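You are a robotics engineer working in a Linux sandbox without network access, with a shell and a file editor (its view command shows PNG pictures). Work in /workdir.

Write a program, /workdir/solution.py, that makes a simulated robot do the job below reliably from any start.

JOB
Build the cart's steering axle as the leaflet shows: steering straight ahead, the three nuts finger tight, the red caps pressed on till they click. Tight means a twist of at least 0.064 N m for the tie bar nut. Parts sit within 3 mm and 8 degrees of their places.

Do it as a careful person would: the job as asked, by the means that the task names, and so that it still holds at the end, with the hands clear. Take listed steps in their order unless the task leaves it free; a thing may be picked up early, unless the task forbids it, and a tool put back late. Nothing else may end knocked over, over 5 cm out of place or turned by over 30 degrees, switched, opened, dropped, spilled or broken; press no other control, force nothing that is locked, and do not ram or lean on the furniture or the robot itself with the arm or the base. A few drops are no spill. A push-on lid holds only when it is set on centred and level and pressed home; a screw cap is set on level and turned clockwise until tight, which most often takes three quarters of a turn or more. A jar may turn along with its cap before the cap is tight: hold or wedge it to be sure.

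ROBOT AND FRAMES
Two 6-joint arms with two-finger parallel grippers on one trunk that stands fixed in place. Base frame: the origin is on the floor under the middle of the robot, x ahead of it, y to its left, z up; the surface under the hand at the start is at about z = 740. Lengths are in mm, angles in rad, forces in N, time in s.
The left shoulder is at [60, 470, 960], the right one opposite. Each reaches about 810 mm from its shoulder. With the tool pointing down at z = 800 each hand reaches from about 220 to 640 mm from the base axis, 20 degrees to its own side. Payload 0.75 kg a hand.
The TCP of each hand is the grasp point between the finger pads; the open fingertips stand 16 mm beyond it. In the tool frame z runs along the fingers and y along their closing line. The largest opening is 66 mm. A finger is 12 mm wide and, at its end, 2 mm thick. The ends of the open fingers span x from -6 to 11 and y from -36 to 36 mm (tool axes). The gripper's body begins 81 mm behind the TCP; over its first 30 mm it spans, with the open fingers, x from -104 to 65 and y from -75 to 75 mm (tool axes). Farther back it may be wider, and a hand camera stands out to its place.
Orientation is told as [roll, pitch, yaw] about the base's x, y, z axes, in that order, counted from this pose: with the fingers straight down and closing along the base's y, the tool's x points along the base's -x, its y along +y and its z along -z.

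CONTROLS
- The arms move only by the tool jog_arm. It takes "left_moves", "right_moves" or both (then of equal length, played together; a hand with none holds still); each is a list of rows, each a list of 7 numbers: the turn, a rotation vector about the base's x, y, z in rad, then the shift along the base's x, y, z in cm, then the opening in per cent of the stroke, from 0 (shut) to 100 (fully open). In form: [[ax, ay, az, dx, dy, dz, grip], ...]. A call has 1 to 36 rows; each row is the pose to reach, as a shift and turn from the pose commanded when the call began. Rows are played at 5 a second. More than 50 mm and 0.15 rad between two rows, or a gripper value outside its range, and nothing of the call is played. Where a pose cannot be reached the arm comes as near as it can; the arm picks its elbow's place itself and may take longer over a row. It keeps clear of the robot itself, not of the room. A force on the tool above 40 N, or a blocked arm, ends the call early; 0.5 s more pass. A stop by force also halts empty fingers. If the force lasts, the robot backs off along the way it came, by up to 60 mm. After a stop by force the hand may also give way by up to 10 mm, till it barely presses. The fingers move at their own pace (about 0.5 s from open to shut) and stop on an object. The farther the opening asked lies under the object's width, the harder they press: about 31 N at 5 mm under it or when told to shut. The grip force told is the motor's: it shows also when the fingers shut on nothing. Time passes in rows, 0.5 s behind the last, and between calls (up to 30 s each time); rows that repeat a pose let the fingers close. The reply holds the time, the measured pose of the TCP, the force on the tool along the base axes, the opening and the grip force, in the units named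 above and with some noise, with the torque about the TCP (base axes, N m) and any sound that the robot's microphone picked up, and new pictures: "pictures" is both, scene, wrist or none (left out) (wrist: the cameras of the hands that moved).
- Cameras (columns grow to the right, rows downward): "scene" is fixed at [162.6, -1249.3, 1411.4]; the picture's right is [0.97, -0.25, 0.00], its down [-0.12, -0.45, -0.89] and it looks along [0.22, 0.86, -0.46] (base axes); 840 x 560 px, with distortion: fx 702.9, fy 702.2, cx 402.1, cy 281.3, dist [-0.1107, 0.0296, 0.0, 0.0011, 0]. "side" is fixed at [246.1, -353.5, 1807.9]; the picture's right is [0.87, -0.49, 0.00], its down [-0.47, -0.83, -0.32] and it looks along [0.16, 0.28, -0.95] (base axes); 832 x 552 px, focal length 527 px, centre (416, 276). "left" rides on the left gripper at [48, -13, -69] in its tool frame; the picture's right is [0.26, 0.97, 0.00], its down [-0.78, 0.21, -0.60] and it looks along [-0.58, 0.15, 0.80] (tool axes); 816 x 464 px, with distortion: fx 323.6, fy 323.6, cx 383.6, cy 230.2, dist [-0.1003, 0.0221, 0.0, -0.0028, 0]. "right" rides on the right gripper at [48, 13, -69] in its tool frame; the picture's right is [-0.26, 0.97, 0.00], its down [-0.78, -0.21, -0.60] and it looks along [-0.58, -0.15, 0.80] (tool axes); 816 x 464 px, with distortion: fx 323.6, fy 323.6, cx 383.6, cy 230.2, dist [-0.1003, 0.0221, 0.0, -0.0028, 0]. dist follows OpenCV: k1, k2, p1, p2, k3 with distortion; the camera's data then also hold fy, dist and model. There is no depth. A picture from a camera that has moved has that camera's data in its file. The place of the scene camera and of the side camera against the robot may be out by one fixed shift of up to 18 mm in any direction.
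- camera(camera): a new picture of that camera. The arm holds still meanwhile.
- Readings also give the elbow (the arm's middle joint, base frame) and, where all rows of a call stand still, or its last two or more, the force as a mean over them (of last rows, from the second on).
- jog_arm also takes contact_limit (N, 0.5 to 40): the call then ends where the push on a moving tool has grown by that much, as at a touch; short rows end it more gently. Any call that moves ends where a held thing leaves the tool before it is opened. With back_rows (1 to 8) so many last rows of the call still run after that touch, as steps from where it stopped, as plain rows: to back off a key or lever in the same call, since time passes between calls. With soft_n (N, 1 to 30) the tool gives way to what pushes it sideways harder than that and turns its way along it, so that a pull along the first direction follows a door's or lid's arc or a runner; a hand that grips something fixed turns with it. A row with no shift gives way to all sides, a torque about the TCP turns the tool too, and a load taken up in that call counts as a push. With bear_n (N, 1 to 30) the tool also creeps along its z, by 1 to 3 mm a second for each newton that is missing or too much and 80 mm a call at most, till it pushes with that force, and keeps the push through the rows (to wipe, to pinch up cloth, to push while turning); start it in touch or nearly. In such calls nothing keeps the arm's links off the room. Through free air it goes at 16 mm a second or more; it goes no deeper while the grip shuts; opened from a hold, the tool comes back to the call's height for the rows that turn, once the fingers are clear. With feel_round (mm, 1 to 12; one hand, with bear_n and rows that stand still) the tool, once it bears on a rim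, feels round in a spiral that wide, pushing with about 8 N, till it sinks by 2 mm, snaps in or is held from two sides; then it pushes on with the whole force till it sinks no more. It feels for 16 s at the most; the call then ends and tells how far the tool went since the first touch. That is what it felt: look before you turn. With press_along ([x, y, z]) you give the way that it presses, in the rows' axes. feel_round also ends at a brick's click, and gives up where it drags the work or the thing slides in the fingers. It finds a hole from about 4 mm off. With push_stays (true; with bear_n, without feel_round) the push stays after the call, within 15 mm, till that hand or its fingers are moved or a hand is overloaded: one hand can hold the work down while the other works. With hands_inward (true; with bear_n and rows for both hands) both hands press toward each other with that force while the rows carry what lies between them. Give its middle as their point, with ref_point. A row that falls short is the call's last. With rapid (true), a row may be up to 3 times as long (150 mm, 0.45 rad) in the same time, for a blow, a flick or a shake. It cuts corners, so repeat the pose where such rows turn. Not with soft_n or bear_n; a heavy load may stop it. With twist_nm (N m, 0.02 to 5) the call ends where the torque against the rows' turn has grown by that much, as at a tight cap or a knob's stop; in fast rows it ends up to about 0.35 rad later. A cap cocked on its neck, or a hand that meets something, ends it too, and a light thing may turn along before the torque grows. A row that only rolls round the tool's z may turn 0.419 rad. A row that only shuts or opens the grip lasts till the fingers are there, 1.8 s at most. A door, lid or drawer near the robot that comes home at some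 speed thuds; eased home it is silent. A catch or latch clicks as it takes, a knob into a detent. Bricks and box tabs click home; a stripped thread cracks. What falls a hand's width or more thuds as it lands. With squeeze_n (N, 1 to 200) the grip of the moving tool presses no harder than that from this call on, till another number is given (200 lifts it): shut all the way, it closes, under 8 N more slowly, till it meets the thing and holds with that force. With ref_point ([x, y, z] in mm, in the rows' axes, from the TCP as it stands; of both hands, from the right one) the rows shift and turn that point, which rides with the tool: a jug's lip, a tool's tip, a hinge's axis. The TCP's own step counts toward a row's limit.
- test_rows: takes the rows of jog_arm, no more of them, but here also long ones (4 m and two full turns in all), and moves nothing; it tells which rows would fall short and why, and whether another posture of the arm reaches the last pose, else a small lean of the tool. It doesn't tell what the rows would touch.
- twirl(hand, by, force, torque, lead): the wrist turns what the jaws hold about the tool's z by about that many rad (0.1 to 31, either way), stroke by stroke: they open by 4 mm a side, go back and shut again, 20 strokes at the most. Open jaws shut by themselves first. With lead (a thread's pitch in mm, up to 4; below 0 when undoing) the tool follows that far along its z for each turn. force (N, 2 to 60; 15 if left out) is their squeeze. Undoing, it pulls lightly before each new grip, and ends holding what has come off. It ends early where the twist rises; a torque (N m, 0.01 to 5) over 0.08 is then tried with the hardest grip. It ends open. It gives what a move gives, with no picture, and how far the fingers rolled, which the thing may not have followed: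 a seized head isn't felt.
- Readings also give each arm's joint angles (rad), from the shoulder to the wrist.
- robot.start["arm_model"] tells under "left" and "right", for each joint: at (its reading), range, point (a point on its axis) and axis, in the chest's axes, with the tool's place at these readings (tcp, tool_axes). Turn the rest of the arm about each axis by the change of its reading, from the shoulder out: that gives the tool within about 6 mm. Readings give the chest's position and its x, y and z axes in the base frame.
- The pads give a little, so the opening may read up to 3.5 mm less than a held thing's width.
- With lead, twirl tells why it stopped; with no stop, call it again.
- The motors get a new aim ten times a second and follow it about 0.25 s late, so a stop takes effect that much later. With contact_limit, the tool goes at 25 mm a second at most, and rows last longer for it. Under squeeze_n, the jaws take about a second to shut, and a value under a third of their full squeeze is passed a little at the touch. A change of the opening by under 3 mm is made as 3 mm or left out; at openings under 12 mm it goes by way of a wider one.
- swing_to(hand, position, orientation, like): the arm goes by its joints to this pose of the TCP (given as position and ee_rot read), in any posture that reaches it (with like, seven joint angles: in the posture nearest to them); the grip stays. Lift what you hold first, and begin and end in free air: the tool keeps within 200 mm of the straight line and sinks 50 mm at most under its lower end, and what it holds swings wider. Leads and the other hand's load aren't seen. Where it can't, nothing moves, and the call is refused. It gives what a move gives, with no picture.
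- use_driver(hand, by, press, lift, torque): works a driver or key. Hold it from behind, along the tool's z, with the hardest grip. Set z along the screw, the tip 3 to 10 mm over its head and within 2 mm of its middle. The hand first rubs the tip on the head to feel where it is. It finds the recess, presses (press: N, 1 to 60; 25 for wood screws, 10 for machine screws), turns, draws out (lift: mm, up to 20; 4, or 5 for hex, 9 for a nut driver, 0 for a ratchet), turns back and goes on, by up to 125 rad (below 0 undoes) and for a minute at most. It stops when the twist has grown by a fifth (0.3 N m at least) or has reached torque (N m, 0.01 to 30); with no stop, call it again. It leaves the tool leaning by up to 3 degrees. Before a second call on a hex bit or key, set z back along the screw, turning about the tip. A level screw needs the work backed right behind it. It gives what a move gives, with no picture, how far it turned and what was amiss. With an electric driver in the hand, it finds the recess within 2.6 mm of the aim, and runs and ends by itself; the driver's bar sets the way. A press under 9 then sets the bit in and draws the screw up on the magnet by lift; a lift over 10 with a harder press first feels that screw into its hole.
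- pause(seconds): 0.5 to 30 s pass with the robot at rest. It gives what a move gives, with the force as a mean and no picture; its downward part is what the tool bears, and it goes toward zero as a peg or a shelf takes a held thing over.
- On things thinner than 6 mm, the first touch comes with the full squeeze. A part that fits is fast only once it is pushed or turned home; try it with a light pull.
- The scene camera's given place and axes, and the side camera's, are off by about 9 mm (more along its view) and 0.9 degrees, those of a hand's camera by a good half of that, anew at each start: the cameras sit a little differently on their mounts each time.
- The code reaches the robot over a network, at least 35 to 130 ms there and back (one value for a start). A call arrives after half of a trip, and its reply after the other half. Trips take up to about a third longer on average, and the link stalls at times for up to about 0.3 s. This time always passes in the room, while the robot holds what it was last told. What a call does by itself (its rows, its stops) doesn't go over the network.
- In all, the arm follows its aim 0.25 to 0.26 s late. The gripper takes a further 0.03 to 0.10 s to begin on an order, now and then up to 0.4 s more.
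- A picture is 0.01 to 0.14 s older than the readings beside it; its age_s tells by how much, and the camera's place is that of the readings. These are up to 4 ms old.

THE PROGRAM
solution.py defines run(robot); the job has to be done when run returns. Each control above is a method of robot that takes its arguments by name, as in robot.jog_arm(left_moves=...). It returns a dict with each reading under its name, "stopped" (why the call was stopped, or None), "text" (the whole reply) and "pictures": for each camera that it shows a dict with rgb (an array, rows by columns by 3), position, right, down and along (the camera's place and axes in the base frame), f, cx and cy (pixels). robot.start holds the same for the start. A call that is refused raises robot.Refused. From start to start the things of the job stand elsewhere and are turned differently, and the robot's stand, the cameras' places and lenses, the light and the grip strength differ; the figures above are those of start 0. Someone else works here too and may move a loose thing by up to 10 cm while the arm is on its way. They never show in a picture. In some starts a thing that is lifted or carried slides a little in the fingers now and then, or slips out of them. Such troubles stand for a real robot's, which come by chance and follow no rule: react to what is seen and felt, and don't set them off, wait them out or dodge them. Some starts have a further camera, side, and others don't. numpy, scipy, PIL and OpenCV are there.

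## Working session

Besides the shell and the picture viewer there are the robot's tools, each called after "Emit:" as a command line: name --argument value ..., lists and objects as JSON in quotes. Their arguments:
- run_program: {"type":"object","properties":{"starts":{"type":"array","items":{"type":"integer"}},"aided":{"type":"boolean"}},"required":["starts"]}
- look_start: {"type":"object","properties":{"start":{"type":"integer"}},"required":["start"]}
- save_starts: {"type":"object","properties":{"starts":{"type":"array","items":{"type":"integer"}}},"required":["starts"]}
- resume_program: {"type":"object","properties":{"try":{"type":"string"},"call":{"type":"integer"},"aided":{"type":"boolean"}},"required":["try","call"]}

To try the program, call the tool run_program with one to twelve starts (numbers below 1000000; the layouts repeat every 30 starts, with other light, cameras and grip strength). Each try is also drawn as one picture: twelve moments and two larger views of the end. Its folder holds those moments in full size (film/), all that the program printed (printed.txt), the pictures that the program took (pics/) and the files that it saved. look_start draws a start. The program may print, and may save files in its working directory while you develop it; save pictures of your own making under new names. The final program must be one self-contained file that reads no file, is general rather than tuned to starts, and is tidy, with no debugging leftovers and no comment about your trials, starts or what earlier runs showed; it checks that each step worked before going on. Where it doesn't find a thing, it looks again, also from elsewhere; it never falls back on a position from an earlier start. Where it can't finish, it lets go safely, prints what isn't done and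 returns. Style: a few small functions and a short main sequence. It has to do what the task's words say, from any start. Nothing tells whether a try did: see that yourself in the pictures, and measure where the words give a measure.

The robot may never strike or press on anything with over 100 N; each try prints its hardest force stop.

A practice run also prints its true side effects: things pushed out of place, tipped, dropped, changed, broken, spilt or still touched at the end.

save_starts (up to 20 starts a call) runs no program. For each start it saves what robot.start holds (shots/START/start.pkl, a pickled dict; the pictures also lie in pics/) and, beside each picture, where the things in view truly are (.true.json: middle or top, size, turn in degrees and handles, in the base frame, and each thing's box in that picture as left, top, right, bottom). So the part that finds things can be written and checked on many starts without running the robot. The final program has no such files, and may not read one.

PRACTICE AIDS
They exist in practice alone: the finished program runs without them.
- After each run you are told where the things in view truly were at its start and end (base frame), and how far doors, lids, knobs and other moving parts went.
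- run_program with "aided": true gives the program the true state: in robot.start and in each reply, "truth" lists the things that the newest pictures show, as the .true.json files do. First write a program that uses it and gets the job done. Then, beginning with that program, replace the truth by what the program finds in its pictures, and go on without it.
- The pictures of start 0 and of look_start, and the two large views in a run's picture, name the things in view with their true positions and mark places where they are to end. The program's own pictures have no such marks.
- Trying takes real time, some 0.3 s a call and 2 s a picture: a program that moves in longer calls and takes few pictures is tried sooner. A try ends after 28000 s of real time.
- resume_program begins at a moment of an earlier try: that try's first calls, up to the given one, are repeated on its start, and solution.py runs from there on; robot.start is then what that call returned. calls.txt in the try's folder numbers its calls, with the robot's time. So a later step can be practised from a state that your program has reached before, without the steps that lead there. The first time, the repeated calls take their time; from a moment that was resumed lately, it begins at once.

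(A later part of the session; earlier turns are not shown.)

```bash
cd /workdir; cat src/i_actions.py
```

```text
# ---------------------------------------------------------------- picking up and putting down

def examine(bench, part, views, least=0.0):
    """Takes a part's pose from fresh views, or strikes it off the bench if they do not show it."""
    relief = bench.relief(part) if part.middle[2] > BEAM_TOP + 5 else bench.ground(part)
    T, score, _ = locate(part.kind, part.middle, 6 + part.kind.radius / 6, views, bench.scene(part), relief)
    say('examine', part.kind.name, round(score, 2), carry(T, part.kind.middle), 'moved', carry(T, part.kind.middle) - part.middle, 'tilt', round(np.degrees(angle_between(T[:3, 2], Z))))  # dev
    event('examine', part.kind, T, views, bench.parts, bench.parts.index(part))  # dev
    if score < (least if part.kind.turns > 1 else 0.3):
        bench.strike_off(part)
        raise Trouble(f'the {part.kind.name} is not where it was seen')
    part.pose = T


def look_closely(bench, part, least=0.0):
    arm, distance = bench.nearest_arm(part.middle), 150 + part.kind.radius
    first = look_at(bench, arm, part.middle, distance, floor=12)
    examine(bench, part, [first, look_at(bench, arm, part.middle, distance, [first.tool] * 2, 12)], least)


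def feasible(plan, part):
    if np.isinf(plan.cost):
        raise Trouble(f'no hand can take the {part.kind.name}')
    return plan


def approach(bench, part, seat):
    """Looks at a part from two sides, ending over it. Gives the plan to carry it."""
    plan = plan_carry(bench, part, seat)
    if np.isinf(plan.cost):
        try:
            look_closely(bench, part)
            plan = feasible(plan_carry(bench, part, seat), part)
        except Trouble:
            bench.strike_off(part)
            bench.avoided.append(part.middle)
            raise
    arm, hover = plan.arm, shifted(plan.tool, Z * HOVER)
    views = [look_at(bench, arm, part.middle, 125 + 0.6 * part.kind.radius, [hover] * 2, 12)]
    arm.width = min(STROKE, plan.width + 30)
    travel(bench, arm, hover, picture=True)
    examine(bench, part, views + [arm.look()])
    plan = feasible(plan_carry(bench, part, seat, [arm]), part)
    say('plan', arm.hand, round(plan.cost, 1), plan.final, plan.goal[:3, 3], 'tilt', round(np.degrees(angle_between(plan.tool[:3, 2], -Z))))  # dev
    return plan


def take_hold(bench, part, plan):
    """Comes down on a part and shuts the fingers, which centre it between them."""
    arm, hover = plan.arm, shifted(plan.tool, Z * HOVER)
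    arm.width = plan.width + ROOM
    if norm(gap(arm.tool(), hover) * (1, 1, 1, 60, 60, 60)) > 15:
        travel(bench, arm, hover)
    arm.slide(shifted(plan.tool, Z * 18))
    arm.slide(shifted(plan.tool, Z * 8))
    arm.slide(plan.tool, touch=True)
    say('at grasp', gap(plan.tool, arm.tool()) * [1, 1, 1, 57, 57, 57])  # dev
    arm.trim(plan.tool, tolerance=1.8, tries=2)
    if not arm.touches and bench.relief(part).clearance(carry(plan.tool, hand_points(arm.width))) < 0.5:
        arm.slide(shifted(plan.tool, -3 * Z), touch=True)
    arm.grip(0)
    say('gripped', gap(plan.tool, arm.tool()) * [1, 1, 1, 57, 57, 57], arm.opening, 'of', plan.width)  # dev
    arm.load, arm.held = part, inverse(arm.tool()) @ part.pose
    arm.held[1, 3] = (inverse(plan.tool) @ part.pose)[1, 3]


def pick_up(bench, part, plan):
    take_hold(bench, part, plan)
    if not plan.arm.holds(plan.width):
        let_go(plan.arm, max(plan.width, plan.arm.opening), HOVER)
        bench.strike_off(part)
        raise Trouble(f'the fingers have missed the {part.kind.name}')
    plan.arm.slide(shifted(plan.tool, Z * HOVER), picture=True)
    check_hold(bench, plan.arm, plan.width)


def pose_in_hand(kind, T, view, scene):
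    """A held part's pose and the share of its edges that fits. A round part may have slid or pivoted, and a link spun in its hub."""
    pad, best = view.tool @ pose(PAD), (T, -1)
    if kind.turns > 1:
        spread, pivots = [2, 0.6, 1.2, 0.02, 0.1 if kind.turns > 6 else 0.03, 0.02], (0, -0.3, 0.3) if kind.turns > 6 else (0,)
        starts = [[pad @ nudge((x, 0, z, 0, pivot, 0)) @ inverse(pad) @ T for pivot in pivots] for z in (0, 2.5, -2.5) for x in (0, -2.5, 2.5)]
    else:
        spread = [1.5, 1.2, 0.5, 0.02, 0.06, 0.06]
        starts = [[T @ pose(rotation=turn(Z * spin))] for spin in ((0, -0.15, 0.15, -0.3, 0.3) if kind in LINKS else (0,))]
    for group in starts:
        for start in group:
            found = refine(kind, start, [view], scene, spread, (14, 8, 4, 2.5), pad)
            best = found if found[1] > best[1] + 0.12 else best
            if best[1] > 0.6:
                return best
        if best[1] > 0.45:
            break
    return best


def check_hold(bench, arm, width):
    """Makes sure that the part is in the hand, and measures how it lies there. Gives the share of its edges that fits."""
    view, kind = arm.look(), arm.load.kind
    if not arm.holds(width):
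        raise Trouble(f'the {kind.name} is not between the fingers')
    T, share = pose_in_hand(kind, arm.carried, view, bench.scene())
    event('held', kind, T, [view], bench.parts, bench.parts.index(arm.load))  # dev
    held = inverse(arm.tool()) @ T
    say('in hand', round(share, 2), arm.opening, carry(held @ inverse(arm.held), PAD) - PAD, np.degrees(turn_of(held @ inverse(arm.held))))  # dev
    arm.held, arm.load.pose = held, T
    if share < 0.2 and kind.turns == 1:
        raise Trouble(f'the {kind.name} has turned between the fingers')
    return share


def let_go(arm, width, rise):
    """Takes the load off the arm's springs, opens the fingers and lifts the hand for a picture."""
    arm.slack = np.zeros(6)
    arm.follow([arm.q], touch=True)
    if arm.load is not None:
        arm.load.pose, arm.load = arm.carried, None
    arm.grip(width + PLAY)
    arm.rise(rise, picture=True)


def lower(arm, goal, **options):
    """Moves the held part straight to a pose. Gives how far from it the part stays."""
    arm.slide(goal @ inverse(arm.held), **options)
    return arm.carried[:3, 3] - goal[:3, 3]


def set_down(bench, arm, goal, width):
    part, goal = arm.load, rested(arm.load.kind, goal, bench.relief())
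    travel(bench, arm, shifted(goal, Z * 25) @ inverse(arm.held))
    lower(arm, shifted(goal, Z * 6))
    lower(arm, shifted(goal, -Z), touch=True)
    say('set down', gap(goal, arm.carried) * [1, 1, 1, 57, 57, 57])  # dev
    let_go(arm, width, HOVER)
    examine(bench, part, [arm.look()])


def take_stock(bench, kind, views, checked):
    """Looks for parts in these views, and then closely at the doubtful ones whose places have not been checked."""
    for part in bench.find(kind, views):
        if all(norm(part.middle - place) > 20 for place in checked) and bench.admit(part):
            checked.append(part.middle)
            with contextlib.suppress(Trouble):
                look_closely(bench, part, 0.2)


def seek(bench, kind):
    """Looks for a missing part, first round where the last one went missing and then over the whole table."""
    near = bench.nearest_arm(bench.lost)
    sweep = [(arm, np.array([x, y * arm.side, 0.0]), 0.8 * distance) for arm in sorted(bench.arms, key=lambda arm: arm is not near)
             for x, y, distance in SURVEY[::-1]]
    views, checked = [], []
    for arm, place, distance in [(near, bench.lost, distance) for distance in (220, 220, 260, 150)] + sweep:
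        with contextlib.suppress(Trouble):
            views.append(look_at(bench, arm, place, distance, [view.tool for view in views if view.aims_near(place)], 25))
        if len(views) % 2 == 0:
            take_stock(bench, kind, views[-6:], checked)
        if kind not in bench.missing():
            return
    bench.avoided = []
    if not bench.loose(kind):
        raise Trouble(f'no {kind.name} is to be found')


def lift_clear(arm):
    """Lifts what a hand holds over the pins by short steps, and eases the grip if it is jammed."""
    for _ in range(10):
        low = arm.tool()[2, 3]
        arm.rise(12 if arm.opening > EMPTY else 40, touch=True)
        if arm.tool()[2, 3] < low + 3:
            arm.grip(0, squeeze_n=3)
        elif arm.carried[2, 3] > PIN_TOP + 8:
            break
    arm.grip(0, squeeze_n=200, pictures='wrist')


def recover(bench, seat=None):
    """After trouble: lays down what a hand still holds, and strikes off what it has lost, unless that is in its seat."""
    for arm in bench.arms:
        part = arm.load
        if part is not None:
            part.pose = arm.carried
            lift_clear(arm)
            if arm.opening > EMPTY:
                lay_aside(bench, arm)
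                continue
            arm.load = None
            if seat and norm((part.pose - seat.pose)[:2, 3]) < 15:
                check_seat(bench, arm, part, seat)
            else:
                bench.strike_off(part)


def lay_aside(bench, arm):
    """Sets the held part down on a free place. A washer is let go at a slant, so that it cannot stay on its edge."""
    part = arm.load
    rotation = arm.tool()[:3, :3] @ turn((X + Y) * 0.28 * (part.kind is WASHER)) @ arm.held[:3, :3]
    poses = pose([BAR_REST]) if part.kind is TIE_BAR else free_places(bench, part, part.middle, YAWS @ rotation)[:200]
    tools = shifted(poses, Z * 8) @ inverse(arm.held)
    costs = hand_cost(arm, tools, arm.opening + PLAY, bench.relief()).clip(0, 100)
    costs += 1000 * ~(arm.reaches(shifted(tools, -8 * Z)) & arm.reaches(shifted(tools, Z * HOVER)))
    set_down(bench, arm, poses[costs.argmin()], max(arm.opening, 20))


# ---------------------------------------------------------------- fitting parts

def likeliest(tried):
    """The offset from the sighted place at which a pin most likely is, given those at which it was not."""
    offsets = np.mgrid[-4:4.1:0.25, -4:4.1:0.25, 0:1].reshape(3, -1).T
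    odds = np.exp(-(norm(offsets, axis=1) / 2.6) ** 2)
    for offset in tried:
        odds *= 1 - 0.6 * np.exp(-(norm((offsets - offset)[:, :2], axis=1) / 1.8) ** 2)
    return offsets[odds.argmax()]


def line_up(bench, plan, seat, aside):
    """Looks at the held part and its host, and holds it just over its pin. Gives its pose in the seat as the camera sees that."""
    arm = plan.arm
    lower(arm, pose(seat.pose[:3, 3] + aside + Z * (seat.rise + (28 if seat.on_stud else 8)), plan.goal[:3, :3]), picture=True)
    check_hold(bench, arm, plan.width)
    if angle_between(arm.held[2, :3], plan.release[:3, 2] @ plan.goal[:3, :3]) > 0.45:
        raise Trouble(f'the {arm.load.kind.name} has turned between the fingers')
    goal = pose(bench.sight(arm.look(), seat), plan.goal[:3, :3])
    for height in (9, 3.5) if seat.on_stud else (3.5,):
        lower(arm, shifted(goal, aside + Z * (seat.rise + height)))
    arm.trim(shifted(goal, aside + Z * (seat.rise + 3)), arm.held, 0.8)
    say('lined up', aside[:2], gap(goal, arm.carried) * [1, 1, 1, 57, 57, 57])  # dev
    return goal


def offers(bench, plan, seat, depth):
    """Lowers the held part on its pin again and again, round about the sighted place. Yields its pose in the seat and its offset."""
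    arm, tried = plan.arm, []
    travel(bench, arm, shifted(plan.goal, Z * (seat.rise + (40 if seat.on_stud else 20))) @ inverse(arm.held))
    for _ in range(3 if arm.load.kind is TIE_BAR else 6):
        aside = likeliest(tried)
        goal = line_up(bench, plan, seat, aside)
        tried.append((arm.carried - goal)[:3, 3])
        aim, thin = shifted(goal, aside + Z * (seat.rise - depth)), arm.load.kind is WASHER
        left = lower(arm, aim, touch=True, picture=thin)[2]
        if 3.8 < left < 6 < seat.rise:
            say('half in', gap(goal, arm.carried) * [1, 1, 1, 57, 57, 57], arm.reply[arm.hand + '_force'])  # dev
            lower(arm, shifted(aim, -aside / 2 - 5 * Z), touch=True, picture=thin)
        say('threading', gap(goal, arm.carried) * [1, 1, 1, 57, 57, 57], 'rise', seat.rise, arm.reply[arm.hand + '_force'])  # dev
        fits = not thin or check_hold(bench, arm, plan.width) > 0.3 and arm.load.tilt < 0.3
        reached = (arm.carried - goal)[:3, 3]
        if fits:
            yield goal, reached
        tried.append(reached)
        arm.rise(14)
    raise Trouble(f'the {arm.load.kind.name} does not go on its pin')


def started(bench, plan, seat):
    """Offers the held part till it goes some way down its pin. Gives its pose in the seat."""
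    return next(goal for goal, offset in offers(bench, plan, seat, 8) if offset[2] < seat.rise - 4.2 and norm(offset[:2]) < 4.5)


def slide_down(arm, goal):
    """Takes a part that is started on its pin down to its seat, pushing harder and rocking it where it binds."""
    stalls = 0
    while stalls < 6:
        start = arm.carried[2, 3] - goal[2, 3]
        if start < (2.5 if stalls < 2 else 5):
            return
        over, rock = max(start - 16, -2.5 - 2 * min(stalls, 3)), turn(Z * 1.9 * stalls) @ X * 0.025 * (stalls > 1)
        left = over + lower(arm, pose(goal[:3, 3] + Z * over, turn(rock) @ goal[:3, :3]), touch=True)[2]
        say('down', stalls, gap(goal, arm.carried) * [1, 1, 1, 57, 57, 57], arm.reply[arm.hand + '_force'])  # dev
        stalls += left > start - 4
    raise Trouble(f'the {arm.load.kind.name} sticks on its pin')


def facing(view, place, asides, heights):
    """A grid of points on the upright plane through a place that faces a camera."""
    side = unit(np.cross(place - view.eye, Z))
    return place + np.array([[Z * height + side * aside for aside in asides] for height in heights])


def seat_score(bench, part, view):
    """How well a picture agrees with a part lying in its seat."""
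    shift, scene = bench.track(view, part if part.kind in LINKS else part.seat.host, 0.3), bench.scene(part)
    if part.kind is NUT:
        beside = facing(view, carry(part.seat.host.pose, (LEVER, 0, NUT_START - 1)) + shift, (-5.8, -5, 5, 5.8), (-3, -1, 1, 3))
        say('seat nut', view.share(beside, 'brass'))  # dev
        return view.share(beside, 'brass') - 0.3
    height, reaches = (1, (5, 3, 2)) if part.kind is WASHER else (4, (12, 6, 3, 2))
    T, share = refine(part.kind, shifted(part.pose, shift), [view], scene, [0.5, 0.5, height, 0.01, 0.01, 0.01], reaches, part.seat.pose)
    overlap, area = agreement(part.kind, T[None], [Patch(view, part.middle, part.kind.radius + 15, scene)])[:, 0]
    say('seat', part.kind.name, round(overlap / max(area, 1), 2), round(share, 2), T[:3, 3] - shift - part.seat.pose[:3, 3])  # dev
    event('seat', part.kind, T, [view], bench.parts, bench.parts.index(part))  # dev
    return min(overlap / max(area, 1), 4 * share - 1.25 if part.kind is WASHER else 1)


def check_seat(bench, arm, part, seat):
    """Makes sure, from several sides if need be, that a part that has left the hand lies in its seat and not on top of its pin."""
    part.pose, part.seat = pose(seat.pose[:3, 3], righting(part.pose[:3, 2]) @ part.pose[:3, :3]), seat
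    views = [arm.look()]
    scores = [seat_score(bench, part, views[-1])]
    for distance in (190, 150, 230):
        if max(scores) < 0.1:
            views.append(look_at(bench, arm, part.middle, distance + 0.5 * part.kind.radius, [view.tool for view in views], 20))
            scores.append(seat_score(bench, part, views[-1]))
    if max(scores) < -0.2:
        part.pose, part.seat = shifted(part.pose, Z * seat.rise), None
        examine(bench, part, views[-3:])
        if norm((part.pose - seat.pose)[:3, 3]) > 3:
            raise Trouble(f'the {part.kind.name} is not in its seat')
        part.seat = seat


def leave_in_seat(bench, plan, seat, goal):
    arm, part = plan.arm, plan.arm.load
    slide_down(arm, shifted(goal, Z * seat.drop))
    let_go(arm, plan.width, max(seat.rise + 10, HOVER))
    check_seat(bench, arm, part, seat)


def slide_on(bench, plan, seat):
    """Slides the held part down its pin or stud."""
    leave_in_seat(bench, plan, seat, started(bench, plan, seat))


def slide_bar_on(bench, plan, seat):
    """Lowers the tie bar on the studs. While an end stays on top of its stud, the bar draws the other links to and fro."""
    angle = np.mean([yaw_of(link.pose) for link in links(bench)])
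    goal = started(bench, plan, Seat(bench.beam, seat.host.pose[:3, 3] + turn(Z * angle) @ seat.place, seat.rise))
    for swing in (0, 0.05, -0.05, 0.09, -0.09, 0.125, -0.125):
        there = shifted(goal, (turn(Z * (angle + swing)) - turn(Z * angle)) @ X * LEVER)
        if swing:
            lower(plan.arm, shifted(there, Z * 11.5), touch=True)
        miss = lower(plan.arm, shifted(there, Z * 2), touch=True)
        say('bar', swing, gap(there, plan.arm.carried) * [1, 1, 1, 57, 57, 57], plan.arm.reply[plan.arm.hand + '_force'])  # dev
        if miss[2] < 3:
            return leave_in_seat(bench, plan, seat, there)
    raise Trouble('the tie bar does not go on all three studs')


def passes_bar(bench, link):
    """Looks whether a link's stud stands out of the tie bar, with no spacer to be seen round its foot."""
    views = []
    for _ in range(3):
        views.append(observe(bench, link, LEVER, views))
        place = carry(link.pose, (LEVER, 0, 18)) + bench.track(views[-1], link)
        stud, foot = facing(views[-1], place, (-2.5, -1, 1, 2.5), (3, 5, 7, 9)), place + [np.c_[circle(0, 0, 7), np.zeros(32)]]
        say('passes', link.kind.name, views[-1].share(stud, 'brass', 'white'), views[-1].share(foot, 'blue'))  # dev
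        if views[-1].share(stud, 'brass', 'white') > 0.4 and views[-1].share(foot, 'blue') < 0.2:
            return True
    return False


def draw_near(bench, bar, seat):
    """Draws the tie bar along its rests, if that makes for a much better grip."""
    def cost(T):
        lying, bar.pose = bar.pose, T
        carrying, bar.pose = plan_carry(bench, bar, seat).cost, lying
        return carrying + (0 if T is lying else 2 + plan_haul(bench, bar, T, relief).cost / 4)
    relief = bench.relief(bar)
    goal = min([bar.pose] + [pose(np.add(BAR_REST, (-10, 40 * arm.side, 0))) for arm in bench.arms], key=cost)
    if goal is not bar.pose:
        arm = plan_haul(bench, bar, goal, relief).arm
        examine(bench, bar, [look_at(bench, arm, carry(bar.pose, Y * 70 * arm.side), 230)])
        plan = feasible(plan_haul(bench, bar, goal, relief), bar)
        take_hold(bench, bar, plan)
        plan.arm.slide(plan.release)
        plan.arm.trim(plan.release, tolerance=12)
        let_go(plan.arm, plan.width + 5, HOVER)
        bar.pose = goal


def move_aside(bench, part):
    """Takes a loose part to a place on the board where the links do not come, away from the table's edge."""
    for _ in range(3):
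        spots = [T[:3, 3] for T in free_places(bench, part, part.middle * Y + 300 * X, YAWS[:1]) if not swept(T[:3, 3], 45)]
        seat = min((Seat(bench.beam, spot, HOVER) for spot in spots[:4]), key=lambda seat: plan_carry(bench, part, seat).cost, default=None)
        if seat is None or not swept(part.middle, 25 if part.kind is DRAWBAR_PIN else 40):
            return
        plan = approach(bench, part, seat)
        pick_up(bench, part, plan)
        set_down(bench, plan.arm, plan.release @ plan.arm.held, plan.width)


def uncover(bench, part, seat):
    """Swings a link off a part that lies under it. If the seat swings too, the part is first brought out into the open."""
    swing = plan_uncovering(bench, part)
    if swing:
        say('uncover', part.kind.name, part.middle, swing[0].kind.name, swing[1])  # dev
        stands_at(bench, *swing, 0.1)
        if swing[0] is seat.host or bench.tied:
            move_aside(bench, part)
            raise Trouble(f'the {part.kind.name} lay under the steering')


def fit(bench, kind, seat, method=slide_on):
    """Fetches a part of this kind, by way of the board if need be, and fits it. Gives the part in the seat."""
    recover(bench, seat)
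    for _ in range(8):
        if bench.occupant(kind, seat):
            return bench.occupant(kind, seat)
        mark(bench, kind.name)  # dev
        if kind in bench.missing():
            seek(bench, kind)
        perched = [part for part in bench.loose(kind) if norm((part.pose - seat.pose)[:3, 3] - Z * seat.rise) < 9]
        part = min(perched or bench.loose(kind), key=lambda part: plan_carry(bench, part, seat).cost)
        if kind is TIE_BAR:
            draw_near(bench, part, seat)
        elif kind.turns > 1 and not perched:
            uncover(bench, part, seat)
        plan = approach(bench, part, seat)
        pick_up(bench, part, plan)
        if plan.final:
            plan.goal = shifted(plan.goal, -Z * seat.drop)
            method(bench, plan, seat)
        else:
            set_down(bench, plan.arm, plan.release @ plan.arm.held, plan.width)
    raise Trouble(f'the {kind.name} has not come to its seat')
```

```bash
cd /workdir; cat src/j_fastening.py src/k_main.py
```

```text
# ---------------------------------------------------------------- caps, nuts and steering

PITCH, SIXTH, ROLL, TWIST = 1.25, np.pi / 3, 2.62, 0.13
NUT_START, NUT_HOME, NUT_ROOM = 27.3, 20.0, 30.0
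NUT_POINT = np.array([2.5, 0, PAD[2]])


def press_home(bench, cap):
    """Presses a cap with the shut fingertips, ever harder, till it clicks."""
    plan = plan_touch(bench, carry(cap.pose, Z * CAP.height))
    arm, tool = plan.arm, plan.tool
    tips = FINGERTIPS @ tool[:3, :3].T
    touching = pose(carry(cap.pose, Z * CAP.height) - np.average(tips, 0, np.exp(-2 * tips[:, 2])), tool[:3, :3])
    for forces in ((14, 22, 29), (20, 29, 30)):
        arm.width = 0
        travel(bench, arm, shifted(touching, Z * 20), picture=True)
        seen = shifted(touching, bench.track(arm.look(), bench.beam))
        arm.slide(shifted(seen, Z * 5))
        arm.trim(shifted(seen, Z * 4), tolerance=1.5)
        for force in forces:
            off = gap(seen, arm.tool())
            if not arm.clicked and norm(off[:2]) < 9 and off[2] > -4:
                arm.bear(force)
                say('bear', force, gap(seen, arm.tool()) * [1, 1, 1, 57, 57, 57], arm.reply[arm.hand + '_force'], arm.clicked)  # dev
        arm.rise(50, touch=True)
        arm.anchor()
        if arm.clicked:
            return
    check_seat(bench, arm, cap, cap.seat)
    raise Trouble('a red cap does not click')


def fit_cap(bench, seat):
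    cap = fit(bench, CAP, seat)
    if not cap.fast and not any(arm.clicked for arm in bench.arms):
        press_home(bench, cap)
    cap.fast = True
    for arm in bench.arms:
        arm.clicked = False


def bites(arm):
    """Turns a nut that is held on its stud. Tells whether a light pull shows that the thread has taken."""
    if arm.q[5] > 0.6:
        arm.roll(-arm.q[5])
    arm.roll(ROLL - arm.q[5], -Z)
    low = arm.tool()
    for height in (10, 15):
        arm.slide(shifted(low, Z * height), touch=True)
        say('pull', height, gap(low, arm.tool())[:3], arm.reply[arm.hand + '_force'], arm.opening)  # dev
        risen = arm.tool()[2, 3] - low[2, 3]
        if risen < height - 4 and arm.push < -4:
            return arm.slide(low, touch=True)
        if risen > 7.5:
            break
    return False


def start_nut(bench, plan, seat):
    arm, nut = plan.arm, plan.arm.load
    next(goal for goal, _ in offers(bench, plan, seat, 6) if bites(arm))
    let_go(arm, NUT_ROOM - PLAY, HOVER)
    check_seat(bench, arm, nut, seat)


def take_nut(bench, arm, nut, tool, higher):
    """Rolls the open hand back by whole flats of the nut, and shuts it on the nut, clear of the washer. Tells whether it has it."""
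    start = arm.q[5] - (arm.q[5] + ROLL + 0.2) // SIXTH * SIXTH
    arm.roll(start - arm.q[5], pictures='wrist')
    link, height = nut.seat.host, max(nut.seat.place[2] + 2, NUT_HOME + 4.5) + higher
    shift = bench.track(arm.look(), link, 0.45)
    goal = pose(carry(link.pose, (LEVER, 0, height)) + shift, tool[:3, :3] @ turn(Z * (start - arm.joints(tool)[5])))
    arm.slide(goal @ pose(-NUT_POINT))
    arm.trim(goal, pose(NUT_POINT), 1.5, 6)
    arm.grip(0)
    say('nut taken', gap(goal, arm.tool() @ pose(NUT_POINT)) * [1, 1, 1, 57, 57, 57], 'opening', arm.opening, 'height', round(nut.seat.place[2] - NUT_HOME, 1))  # dev
    return on_nut(arm)


def on_nut(arm):
    return 11 < arm.opening < 15.5


def stroke(arm, nut, angle, proof):
    """Turns the held nut on, and draws its stud toward the steering angle meanwhile. Tells whether the twist stopped it."""
    start, height, link = arm.q[5], nut.seat.place[2], nut.seat.host
    by, step = (1.8, 0.08) if proof else (ROLL - start, 0.4 if height > NUT_HOME + 1.6 else 0.16)
    draw = link.pose[:3, 1] * np.clip(LEVER * (angle - yaw_of(link.pose)), -4, 4) * (not proof)
    orbit = arm.tool()[:3, :3] @ (turn(Z * by) @ NUT_POINT - NUT_POINT)
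    free = arm.roll(by, draw - orbit - Z * by * PITCH / (2 * np.pi), step, twist_nm=TWIST)
    nut.seat.place = (LEVER, 0, max(height - (arm.q[5] - start) * PITCH / (2 * np.pi), NUT_HOME))
    say('stroke', proof, round(arm.q[5] - start, 2), free, arm.opening, arm.reply[arm.hand + '_force'], arm.reply[arm.hand + '_torque'], nut_truth(arm))  # dev
    return not free and on_nut(arm)


def tighten(bench, nut, angle):
    """Runs a nut down by strokes of the wrist, till the twist stops a stroke and then a slow one with a new grip."""
    plan = plan_touch(bench, carry(nut.seat.host.pose, (LEVER, 0, NUT_HOME)))
    arm, tool = plan.arm, plan.tool
    arm.width, stopped, higher, misses = NUT_ROOM, False, 0.0, 0
    say('tighten', arm.hand, 'lean', round(np.degrees(angle_between(tool[:3, 2], -Z))), 'bend', arm.joints(tool)[2].round(2))  # dev
    travel(bench, arm, shifted(tool, Z * 25))
    for _ in range(22):
        if take_nut(bench, arm, nut, tool, higher):
            proof, misses = stopped, 0
            stopped = stroke(arm, nut, angle, proof)
            nut.fast = bool(proof and stopped and nut.seat.place[2] < NUT_HOME + 2.5)
        else:
            higher, misses = np.clip(higher + (1.5 if arm.opening > 13 else -1.5), -3, 4.5), misses + 1
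        arm.grip(NUT_ROOM)
        arm.rise(HOVER if nut.fast else 12, picture=nut.fast)
        if nut.fast:
            bench.track(arm.look(), nut.seat.host, 0.3)
            return
        if misses > 3:
            look_at(bench, arm, nut.middle, 150, floor=20)
            check_seat(bench, arm, nut, nut.seat)
            raise Trouble('the fingers do not find the nut')
    raise Trouble('the nut does not get tight')


def fit_nut(bench, seat):
    nut = fit_on_stud(bench, NUT, seat, start_nut)
    if not nut.fast:
        mark(bench, 'tighten')  # dev
        tighten(bench, nut, handy_angle(bench, seat.host))


def fit_on_stud(bench, kind, seat, method=slide_on):
    """Swings a link to where its stud is handy, and fits a part on that."""
    recover(bench, seat)
    angle, link = handy_angle(bench, seat.host), bench.of(YOKE)[0] if bench.tied else seat.host
    if abs(angle - yaw_of(seat.host.pose)) > 0.15 and not bench.occupant(kind, seat):
        stands_at(bench, link, angle, 0.1)
    return fit(bench, kind, seat, method)


def steer(bench, plan, link, angle, tolerance):
    """Swings a link to an angle by its handle, watching it, as the arm may give way before the link does."""
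    arm, aim, way = feasible(plan, link).arm, yaw_of(link.pose), np.sign(angle - yaw_of(link.pose))
    take_hold(bench, link, plan)
    own, arm.load = inverse(arm.held), None
    for _ in range(30):
        left = way * (angle - yaw_of(link.pose))
        if left < tolerance / 2 or not arm.holds(plan.width) or abs(aim - yaw_of(link.pose)) > 0.5:
            break
        step = way * np.clip(left - 0.03 * (left > 0.1), 0.015, 0.3)
        aim += step
        bench.swing(link, yaw_of(link.pose) + step)
        arm.follow([arm.joints(pose(link.pose[:3, 3] + turn(Z * aim) @ own[:3, 3], link.pose[:3, :3] @ own[:3, :3]))], picture=True, touch=True)
        bench.track(arm.look(), link, 0.3)
        say('steer', round(np.degrees(aim), 1), arm.reply[arm.hand + '_force'], arm.opening)  # dev
    let_go(arm, plan.width + 5, HOVER)


def stands_at(bench, link, angle, tolerance):
    """Looks whether a link stands at an angle, and steers it there if it does not."""
    observe(bench, link)
    stands = abs(yaw_of(link.pose) - angle) < tolerance
    for _ in range(0 if stands else 3):
        steer(bench, *plan_swing(bench, link, angle), tolerance)
        if abs(yaw_of(link.pose) - angle) < 0.2:
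            break
    return stands


def set_steering(bench, angle, tolerance):
    """Sets the steering to an angle, till all three links are seen to stand so."""
    mark(bench, 'set_steering')  # dev
    for slack in np.linspace(1, 1.8, 6):
        if all([stands_at(bench, bench.of(kind)[0], angle, tolerance * slack) for kind in (YOKE, RIGHT_KNUCKLE, LEFT_KNUCKLE)]):
            return
    raise Stuck('the steering does not stay where it is set')


# ---------------------------------------------------------------- the leaflet's steps

def insist(bench, step, *arguments):
    """Repeats a step till it goes through without trouble, each time in other ways than those that failed."""
    for attempt in range(12):
        for arm in bench.arms:
            arm.aims, arm.shunned = [], arm.shunned + arm.aims if attempt else []
        try:
            return step(bench, *arguments)
        except Trouble as trouble:
            reason = str(trouble)
            print(f'Trying again, as {reason}.')
    raise Stuck(reason)


def survey(bench):
    for arm in bench.arms:
        insist(bench, calibrate, arm)
    bench.find_leaflet()
    for kind in bench.missing():
        take_stock(bench, kind, bench.views, [])
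    event('survey', bench.views)  # dev
    bench.views = []
    for kind in bench.missing():
        insist(bench, seek, kind)


def fit_collars(bench):
    for y in PINS:
        insist(bench, fit, COLLAR, Seat(bench.beam, (0, y, BEAM_TOP), 50))


def clear_way(bench):
    """Moves aside the drawbar pin, which the links could knock over, and small parts that no swing of them would uncover."""
    recover(bench)
    if DRAWBAR_PIN in bench.missing():
        seek(bench, DRAWBAR_PIN)
    for part in bench.loose(CAP) + bench.loose(SPACER) + bench.loose(NUT) + bench.loose(DRAWBAR_PIN):
        if part.kind is DRAWBAR_PIN or min(norm(part.middle[:2] - (0, y)) for y in PINS) < 55:
            move_aside(bench, part)


def fit_links(bench):
    insist(bench, clear_way)
    for kind, y in ((YOKE, PINS[1]), (RIGHT_KNUCKLE, PINS[0]), (LEFT_KNUCKLE, PINS[2])):
        insist(bench, fit, kind, Seat(bench.beam, (0, y, BEAM_TOP + 8), 42))


def fit_caps(bench):
    for y in PINS:
        insist(bench, fit_cap, Seat(bench.beam, (0, y, BEAM_TOP + 40), 10))


def fit_spacers(bench):
    for link in links(bench):
        insist(bench, fit_on_stud, SPACER, Seat(link, (LEVER, 0, PLATE), STUD_TOP - PLATE))


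def tie_links(bench, seat):
    """Sets the links parallel and fits the tie bar. If it lies amiss on the axle, it first goes back to its rests."""
    recover(bench, seat)
    if not bench.occupant(TIE_BAR, seat):
        for bar in bench.loose(TIE_BAR):
            if bar.middle[2] > BEAM_TOP:
                for link in links(bench):
                    observe(bench, link)
                pick_up(bench, bar, approach(bench, bar, seat))
                recover(bench)
        set_steering(bench, handy_angle(bench, seat.host), 0.012)
    bar = fit(bench, TIE_BAR, seat, slide_bar_on)
    if not all(passes_bar(bench, link) for link in links(bench)):
        bar.seat = None
        raise Trouble('the tie bar is not on all three studs')


def fit_tie_bar(bench):
    insist(bench, tie_links, Seat(bench.of(YOKE)[0], (LEVER, 0, 14), STUD_TOP - 14))


def fit_washers(bench):
    for link in links(bench):
        insist(bench, fit_on_stud, WASHER, Seat(link, (LEVER, 0, 18), STUD_TOP - 18, 4))


def fit_nuts(bench):
    for link in links(bench)[::-1]:
        insist(bench, fit_nut, Seat(link, (LEVER, 0, NUT_START), STUD_TOP - NUT_START))


def fit_drawbar_pin(bench):
    insist(bench, set_steering, 0, 0.05)
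    insist(bench, fit, DRAWBAR_PIN, Seat(bench.of(YOKE)[0], (-78, 0, PLATE - 30), 30))


def set_straight(bench):
    insist(bench, set_steering, 0, 0.018)


STEPS = [(survey, 'finding the parts'), (fit_collars, 'the thrust collars'), (fit_links, 'the yoke and the knuckles'),
         (fit_caps, 'the red caps'), (fit_spacers, 'the spacers'), (fit_tie_bar, 'the tie bar'), (fit_washers, 'the washers'),
         (fit_nuts, 'the nuts'), (fit_drawbar_pin, 'the drawbar pin'), (set_straight, 'steering straight ahead')]


def withdraw(bench):
    """Lays down what the hands hold and takes them clear."""
    with contextlib.suppress(Trouble, Stuck):
        recover(bench)
    for arm in bench.arms:
        with contextlib.suppress(Trouble):
            park(bench, arm)


def run(robot):
    bench = Bench([Arm(robot, 'right'), Arm(robot, 'left')]) if not STATE else resumed(robot)  # dev
    bench = Bench([Arm(robot, 'right'), Arm(robot, 'left')])  # final
    for rank, (step, _) in enumerate(STEPS):
        if rank < getattr(bench, 'rank', 0): continue  # dev
        bench.rank = rank  # dev
        try:
            step(bench)
        except (Stuck, robot.Refused) as reason:
            print(f'Stopped, as {reason}. Not done: {", ".join(words for _, words in STEPS[rank:])}.')
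            break
    else:
        print('The steering axle is built.')
    withdraw(bench)
    mark(bench, 'end')  # dev
```

```bash
cd /workdir; cat /tmp/n2.py; cat tools/lib.py; ls runs | tail -40; df -h /workdir | tail -1
```

```text
exec(open('/workdir/tools/lib.py').read())
say=lambda *a:None
TN=pickle.load(open('/workdir/v/nuts.pkl','rb'))
for r in sys.argv[1:]:
    s=int(r.split('start')[1])%30;V=surveyed(r);b=getstate(r);b.parts=[p for p in b.parts if p.kind is not NUT];sc=b.scene()
    P=sightings('brass',5,V,sc);out=[]
    for p in TN.get(s,[]):
        d=norm((P-p)[:,:2],axis=1);k=int(d.argmin()) if len(d) and d.min()<12 else -1
        bv=best_views(V,p,sc,30)
        out.append(f'{p.round().astype(int).tolist()} rank {k} views {len(bv)} d {[int(norm(v.eye-p)) for v in bv[:3]]}')
    print(r,len(P),' | '.join(out),flush=True)
import glob,pickle,sys,time,os
for _f in sorted(glob.glob('/workdir/src/*.py')): exec(compile(open(_f).read(),_f,'exec'))
np.set_printoptions(precision=2,suppress=True,linewidth=200)
def draw(v,Es,s=1,gamma=.6):
    im=cv2.resize((255*(v.rgb[...,::-1]/255.)**gamma).astype('uint8'),None,fx=s,fy=s,interpolation=cv2.INTER_CUBIC)
    for (own,n,pl,f),T in Es:
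      for a,b,k in zip(v.pixels(carry(T,own)),v.distort(pl),f):
        a=tuple(((a+.5)*s-.5).round().astype(int))
        if k: cv2.line(im,a,tuple(((b+.5)*s-.5).round().astype(int)),(0,0,255))
        cv2.circle(im,a,0 if s<3 else 1,(0,255,0) if k else (255,0,255),-1)
    return im[::-1,::-1].copy()
def tile(ims,path='/workdir/v/a.png',width=1700):
    rows=[[]]
    for i in ims:
        if rows[-1] and sum(a.shape[1] for a in rows[-1])+i.shape[1]>width: rows.append([])
        rows[-1].append(i)
    W=max(sum(i.shape[1] for i in r) for r in rows);out=[]
    for r in rows:
        H=max(i.shape[0] for i in r);a=np.hstack([np.pad(i,((0,H-len(i)),(0,0),(0,0))) for i in r]);out.append(np.pad(a,((0,2),(0,W-a.shape[1]),(0,0))))
    cv2.imwrite(path,np.vstack(out))
def dataset(run,hand,tags=('view',)):
    d=pickle.load(open(f'/workdir/runs/{run}/log.pkl','rb'))
    class R: start={**d['log'][0],'arm_model':d['model']}
    arm=Arm(R,hand);V=[]
    for e in d['log']:
        if e['hand']==hand and e['tag'] in tags and 'img' in e:
            arm.read({**e,'pictures':{hand:{**e['cam'],'rgb':cv2.imread(f'/workdir/runs/{run}/'+e['img'])[...,::-1]}}});V.append(arm.look())
    return arm,V
RUNS=['006_start0','007_start13','007_start22','007_start34','007_start47']
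import json
def truth(n):
    th={}
    for f in sorted(glob.glob(f'/workdir/shots/{n%30}/pics/*.true.json')):
        for t in json.load(open(f))['things']: th[t['name'],tuple(t['centre'])]=t
    o=np.array([t['centre'] for t in th.values() if t['name']=='steering tie bar'][0])-[151,0,16]
    return [{**t,'p':np.array(t['centre'])-o} for t in th.values()]
def calibrated(run):
    E=pickle.load(open('/workdir/v/errs.pkl','rb'));out=[]
    for hand in('left','right'):
        arm,V=dataset(run,hand);arm.errors=E[run,hand]
        for v in V: arm.place_view(v)
        out+=V
    return out
def sees(v,p,m=15): return bool(v.inside(v.pixels(p),m)) and np.isinf(cast(v.eye,unit(p+np.array([[0,0,0],[12,0,0],[-12,0,0],[0,12,0],[0,-12,0]])-v.eye),v.fingers)[0]).all()
def crop(v,p,r=20,n=120):
    u=v.pixels(p);k=r*323/carry(inverse(v.camera),p)[2]/n*2
    M=np.array([[-k,0,u[0]+k*n/2],[0,-k,u[1]+k*n/2]])
    return cv2.warpAffine((v.rgb*v.balance()).clip(0,255).astype('uint8')[...,::-1],M,(n,n),flags=cv2.INTER_CUBIC|cv2.WARP_INVERSE_MAP)
def sweep(V,P,n=12,q=50):
    mid=P.reshape(-1,3).mean(0);st=[]
    for v in sorted(V,key=lambda v:norm(v.eye-mid)):
        u=v.pixels(P);ok=v.inside(u)&(norm(v.flat(P),axis=-1)<1.8)
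        if ok.mean()<.15: continue
        s=P[::4,::4];free=np.isinf(cast(v.eye,unit(s.reshape(-1,3)-v.eye),v.fingers)[0]).reshape(s.shape[:2])
        ok&=cv2.resize(cv2.erode(free.astype('uint8'),np.ones((3,3))),P.shape[1::-1],interpolation=0)>0
        if ok.mean()<.15: continue
        st.append(np.where(ok[...,None],v.sample(v.rgb,u)*v.balance(),np.nan).astype('f4'))
        if len(st)>=n: break
    st=np.sort(np.array(st),0);k=(np.isfinite(st).sum(0,keepdims=True)-1).clip(0)*q//100
    return np.nan_to_num(np.take_along_axis(st,k,0)[0]).clip(0,255).astype('uint8')[...,::-1].copy()
def top(V,x0,x1,y0,y1,z,s,T=np.eye(4),tick=20,gamma=1,**k):
    A,B=np.meshgrid(np.arange(x1,x0,-1/s),np.arange(y1,y0,-1/s),indexing='ij')
    im=(255*(sweep(V,carry(T,np.stack([A,B,0*A+z],-1)),**k)/255.)**gamma).astype('uint8')
    for x in range(-(-x0//tick)*tick,x1,tick): cv2.line(im,(0,int((x1-x)*s)),(8,int((x1-x)*s)),(0,255,0));cv2.putText(im,str(x),(9,int((x1-x)*s)+4),0,.35,(255,0,0))
    for y in range(-(-y0//tick)*tick,y1,tick): cv2.line(im,(int((y1-y)*s),0),(int((y1-y)*s),8),(0,255,0));cv2.putText(im,str(y),(int((y1-y)*s)-10,18),0,.35,(255,0,0))
    return im
def overlay(v,kind,T,scene,r=None,n=240,reach=2.5):
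    p=carry(T,kind.middle);u=v.pixels(p);k=(r or kind.radius*1.4)*323/carry(inverse(v.camera),p)[2]/n*2
    M=np.array([[-k,0,u[0]+k*n/2],[0,-k,u[1]+k*n/2]])
    im=cv2.warpAffine((255*((v.rgb*v.balance()).clip(0,255)/255)**.7).astype('uint8')[...,::-1],M,(n,n),flags=cv2.INTER_CUBIC|cv2.WARP_INVERSE_MAP)
    own,nn,pl,f=v.edges(kind.solids,T,scene+[(kind.solids,T)],reach);to=lambda a:tuple(((M[:,2]-a)/k).round().astype(int))
    for a,b,g in zip(v.pixels(carry(T,own)),v.distort(pl),f):
        if g: cv2.line(im,to(a),to(b),(0,0,255))
        cv2.circle(im,to(a),1,(0,255,0) if g else (255,0,255),-1)
    return im
exec(open('/workdir/tools/hooks.py').read().replace('CALL0','0'))
def folder(r): return sorted(glob.glob(f'/workdir/runs/{r}*'),key=lambda p:(len(p),p))[0]
def getlog(r):
    f=folder(r);L=loads(open(f+'/log.pkl','rb').read(),None,f);L['events']=[loads(e,None,f) for e in L['events']];return L
def getstate(r,n=None):
    f=folder(r);return loads(open(f+f'/state_{n:04d}.pkl' if n else sorted(glob.glob(f+'/state_*'))[0],'rb').read(),None,f)
def surveyed(r): return [e[2] for e in getlog(r)['events'] if e[1]=='survey'][0]
_PF={}
def picfile(f,call,hand):
    if f not in _PF:
        L=loads(open(f+'/log.pkl','rb').read(),None,f);cs=[c[0] for c in L['calls'] if c[1]=='camera' or 'pictures' in c[2]]
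        fs=[p for p in sorted(glob.glob(f+'/pics/*.png'),key=lambda p:int(os.path.basename(p).split('_')[0])) if 'left' in p or 'right' in p]
        _PF[f]=dict(zip(cs[::-1],fs[::-1]))
    return _PF[f].get(call,f+f'/pics/000_{hand}.png')
def joints_log(r,hand,a,b):
    L=getlog(r);arm=[x for x in getstate(r).arms if x.hand==hand][0];out=[]
    for n,name,k,o in L['calls']:
        arm.read(o);out.append((n,k,arm.q.copy(),arm.tool(),o))
    return arm,[x for x in out if a<=x[0]<=b]
def commands_log(r,hand):
    arm,J=joints_log(r,hand,0,1e9);cmd=forward([a for a in getstate(r).arms if a.hand==hand][0].command);out=[]
    for n,k,q,T,o in J:
        if hand+'_moves' in k:
            C=backward(np.array([pose(cmd[:3,3]+np.array(r[3:6])*10,turn(r[:3])@cmd[:3,:3]) for r in k[hand+'_moves']]));cmd=forward(C[-1])
            if o['stopped']: cmd=forward(q)
            out.append((n,C,q,T,o))
    return arm,out
024_start15
024_start23
024_start24
024_start4
024_start7
025_start0
026_start1
026_start13
026_start16
026_start22
026_start26
026_start3
026_start4
026_start5
026_start7
026_start9
027_start11
027_start15
027_start16
027_start18
027_start2
027_start20
027_start21
027_start23
027_start24
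027_start29
027_start3
027_start9
028_start30
028_start33
028_start36
028_start38
028_start40
028_start42
028_start44
028_start47
028_start49
028_start55
028_start57
028_start58
/dev/vda        252G  9.6G   72G  12% /
```

```bash
cd /workdir; cat tools/hooks.py; cat tools/build.py; cat tools/sub.py; cat tools/stock.py
```

```text
# ================= development hooks =================
import pickle as _pk, io as _io, base64 as _b64, zlib as _zl, time as _tm, traceback as _tb
np.set_printoptions(precision=2, suppress=True, linewidth=200)
LOG = dict(views=[], calls=[], events=[])
CALLS = [CALL0]
class Counted:
    def __init__(s, r): s._r = r; s.start = r.start; s.Refused = r.Refused
    def __getattr__(s, n):
        f = getattr(s._r, n)
        def g(**k):
            o = f(**k); CALLS[0] += 1
            LOG['calls'].append((CALLS[0], n, k, {a: b for a, b in o.items() if a not in ('pictures',)}))
            if o.get('stopped') or any('out of reach' in a for a in o): say('CALL', n, o.get('stopped'), [a for a in o if 'out of reach' in a])
            for a in o:
                if not a.startswith(('left_', 'right_', 'left j', 'right j', 'chest', 'time_s', 'stopped', 'text', 'pictures', 'stops so far', 'truth', 'right joints allow', 'left joints allow')): say('KEY', a, o[a])
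            return o
        return g
def say(*a): print(f'[{CALLS[0]} {LOG["calls"][-1][3]["time_s"] if LOG["calls"] else 0:.0f}s]', *a, flush=True)
_look0 = Arm.look
def _look(s):
    v = _look0(s); v.call, v.hand = CALLS[0], s.hand; LOG['views'].append(dumps(v)); return v
Arm.look = _look
KINDS = {k.name: k for k in list(globals().values()) if isinstance(k, Kind)}
def _new(name): return object.__new__(globals()[name])
class _P(_pk.Pickler):
    def __init__(s, f, light): super().__init__(f); s.light = light
    def persistent_id(s, o):
        if o is _new: return ('new',)
        if isinstance(o, Kind): return ('kind', o.name)
        if isinstance(o, Counted): return ('robot',)
        if isinstance(o, View): return ('view', {k: v for k, v in o.__dict__.items() if k not in ('rgb', 'smooth', 'linear', 'fingers', 'glitter')})
    def reducer_override(s, o):
        for c, drop in ((Arm, ('robot', 'reply')), (Part, ()), (Seat, ()), (Bench, ('views',))):
            if isinstance(o, c): return _new, (c.__name__,), {k: v for k, v in o.__dict__.items() if k not in drop}
        return NotImplemented
Part.seat = None
Part.fast = False
def nut_truth(arm): return [(t['name'][-6:], t['centre'], t['yaw'], t['tilt']) for t in arm.reply.get('truth', []) if 'nut' in t['name'] and t['centre'][2] > 790]
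Arm.lead = -SAG
Arm.clicked = False
Arm.shunned = ()
Arm.aims = []
Bench.avoided = []
Bench.misfits = 0
def dumps(o):
    f = _io.BytesIO(); _P(f, True).dump(o); return f.getvalue()
def loads(b, robot=None, folder=None):
    class U(_pk.Unpickler):
        def persistent_load(s, p):
            if p[0] == 'kind': return KINDS[p[1]]
            if p[0] == 'robot': return robot
            if p[0] == 'new': return _new
            o = object.__new__(dict(view=View, arm=Arm, part=Part, bench=Bench)[p[0]]); o.__dict__.update(p[1])
            if p[0] == 'arm':
                o.robot, o.load = robot, None
                if robot: o.read(robot.start)
            if p[0] == 'bench':
                o.views = []; o.beam = Part(BEAM, np.eye(4)); o.lost = np.zeros(3)
                for a, i in zip(o.arms, o.load): a.load = None if i is None else o.parts[i]
            if p[0] == 'view':
                o.signals = {}; o.fingers = [(FINGERS[side], o.tool @ pose(Y * side * o.opening / 2)) for side in FINGERS]
                o.__class__ = LazyView; o.folder = folder
            return o
    o = U(_io.BytesIO(b)).load()
    if isinstance(o, Bench):
        o.views = []
        for a in o.arms:
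            a.robot = robot
            if robot: a.read(robot.start)
    return o
class LazyView(View):
    def __getattr__(s, n):
        if n not in ('rgb', 'smooth'): raise AttributeError(n)
        s.rgb = cv2.imread(picfile(s.folder, s.call, s.hand))[..., ::-1].copy(); s.smooth = cv2.GaussianBlur(s.rgb, (0, 0), 0.9)
        return s.__dict__[n]
def mark(bench, name):
    say('MARK', name); open(f'state_{CALLS[0]:04d}.pkl', 'wb').write(dumps(bench))
def event(*a): LOG['events'].append(dumps((CALLS[0], *a)))
def resumed(robot):
    b = loads(_zl.decompress(_b64.b64decode(STATE)), robot)
    if 'fixup' in globals(): fixup(b)
    return b
_inner_run = run
def run(robot):
    try: _inner_run(Counted(robot))
    except BaseException: _tb.print_exc()
    finally: open('log.pkl', 'wb').write(dumps(LOG))
"""usage: build.py [limit_s] [extra.py] [state_file] | build.py final"""
import sys,glob,re,base64,zlib
src=''.join(open(f).read() for f in sorted(glob.glob('/workdir/src/*.py')))
a=sys.argv[1:]
if a[:1]==['final']:
    src='\n'.join(l.replace('  # final','') for l in src.split('\n') if not l.rstrip().endswith('# dev'))
else:
    src='\n'.join(l for l in src.split('\n') if not l.rstrip().endswith('# final'))
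    for f in a[1:]:
        if f.endswith('.py'): src+='\n'+open(f).read()
    st=[f for f in a if f.endswith('.pkl')]
    call=int(re.search(r'state_(\d+)',st[0]).group(1)) if st else 0
    src+=open('/workdir/tools/hooks.py').read().replace('CALL0',str(call))
    src+='STATE = %r\n'%(base64.b64encode(zlib.compress(open(st[0],'rb').read())) if st else None)
    src+=open('/workdir/tools/watchdog.txt').read().replace('LIMIT_S',a[0])
    print('resume at',call)
compile(src,'solution.py','exec');open('/workdir/solution.py','w').write(src)
def sub(f,a,b):
    f='/workdir/src/'+[x for x in __import__('os').listdir('/workdir/src') if x.startswith(f)][0] if len(f)==1 else f
    s=open(f).read();assert s.count(a)==1,(f,s.count(a),a);open(f,'w').write(s.replace(a,b))
def cut(f,a,b,new):
    f='/workdir/src/'+[x for x in __import__('os').listdir('/workdir/src') if x.startswith(f)][0] if len(f)==1 else f
    s=open(f).read();assert s.count(a)==1,(f,s.count(a),a);i=s.index(a);j=s.index(b,i+1) if b else len(s);open(f,'w').write(s[:i]+new+s[j:])
"""stock.py RUN...: redo take_stock on logged survey views; saves v/stock_N.pkl; compares with the truth"""
exec(open('/workdir/tools/lib.py').read())
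NAME={'thrust collar':COLLAR,'link spacer':SPACER,'kingpin cap':CAP,'tie bar nut':NUT,'tie bar washer':WASHER,'drawbar pin':DRAWBAR_PIN,'steering yoke':YOKE,'left steering knuckle':LEFT_KNUCKLE,'right steering knuckle':RIGHT_KNUCKLE,'steering tie bar':TIE_BAR}
for r in sys.argv[1:]:
    s=int(r.split('start')[1]);V=surveyed(r+'/' if 0 else r);b=getstate(r);b.parts=b.parts[:1];b.views=V;b.find_leaflet();out=[]
    say=lambda *a:out.append(a)
    t=time.time();doubt=[p for k in b.missing() for p in b.find(k,V)];open(f'v/stock_{s}.pkl','wb').write(dumps(b))
    print(r,'%.0fs'%(time.time()-t),'missing',[k.name for k in b.missing()])
    print('   doubtful',[(p.kind.name[-6:],p.middle[:2].round().tolist()) for p in doubt],'nuts',[p.middle[:2].round().tolist() for p in b.of(NUT)])
    for t in truth(s):
        k=NAME.get(t['name'])
        if k:
            p=min(b.of(k),key=lambda p:norm(p.middle-t['p']),default=None)
            if p is None or norm((p.middle-t['p'])[:2])>(5 if k.turns>1 else 22): print('   NOT',t['name'],t['p'],t.get('tilt'))
            elif abs(np.degrees(p.tilt)-(min(t.get('tilt',0),180-t.get('tilt',0)) if k.even else t.get('tilt',0)))>20: print('   TILT',t['name'],t['p'],t.get('tilt'),round(np.degrees(p.tilt)))
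```

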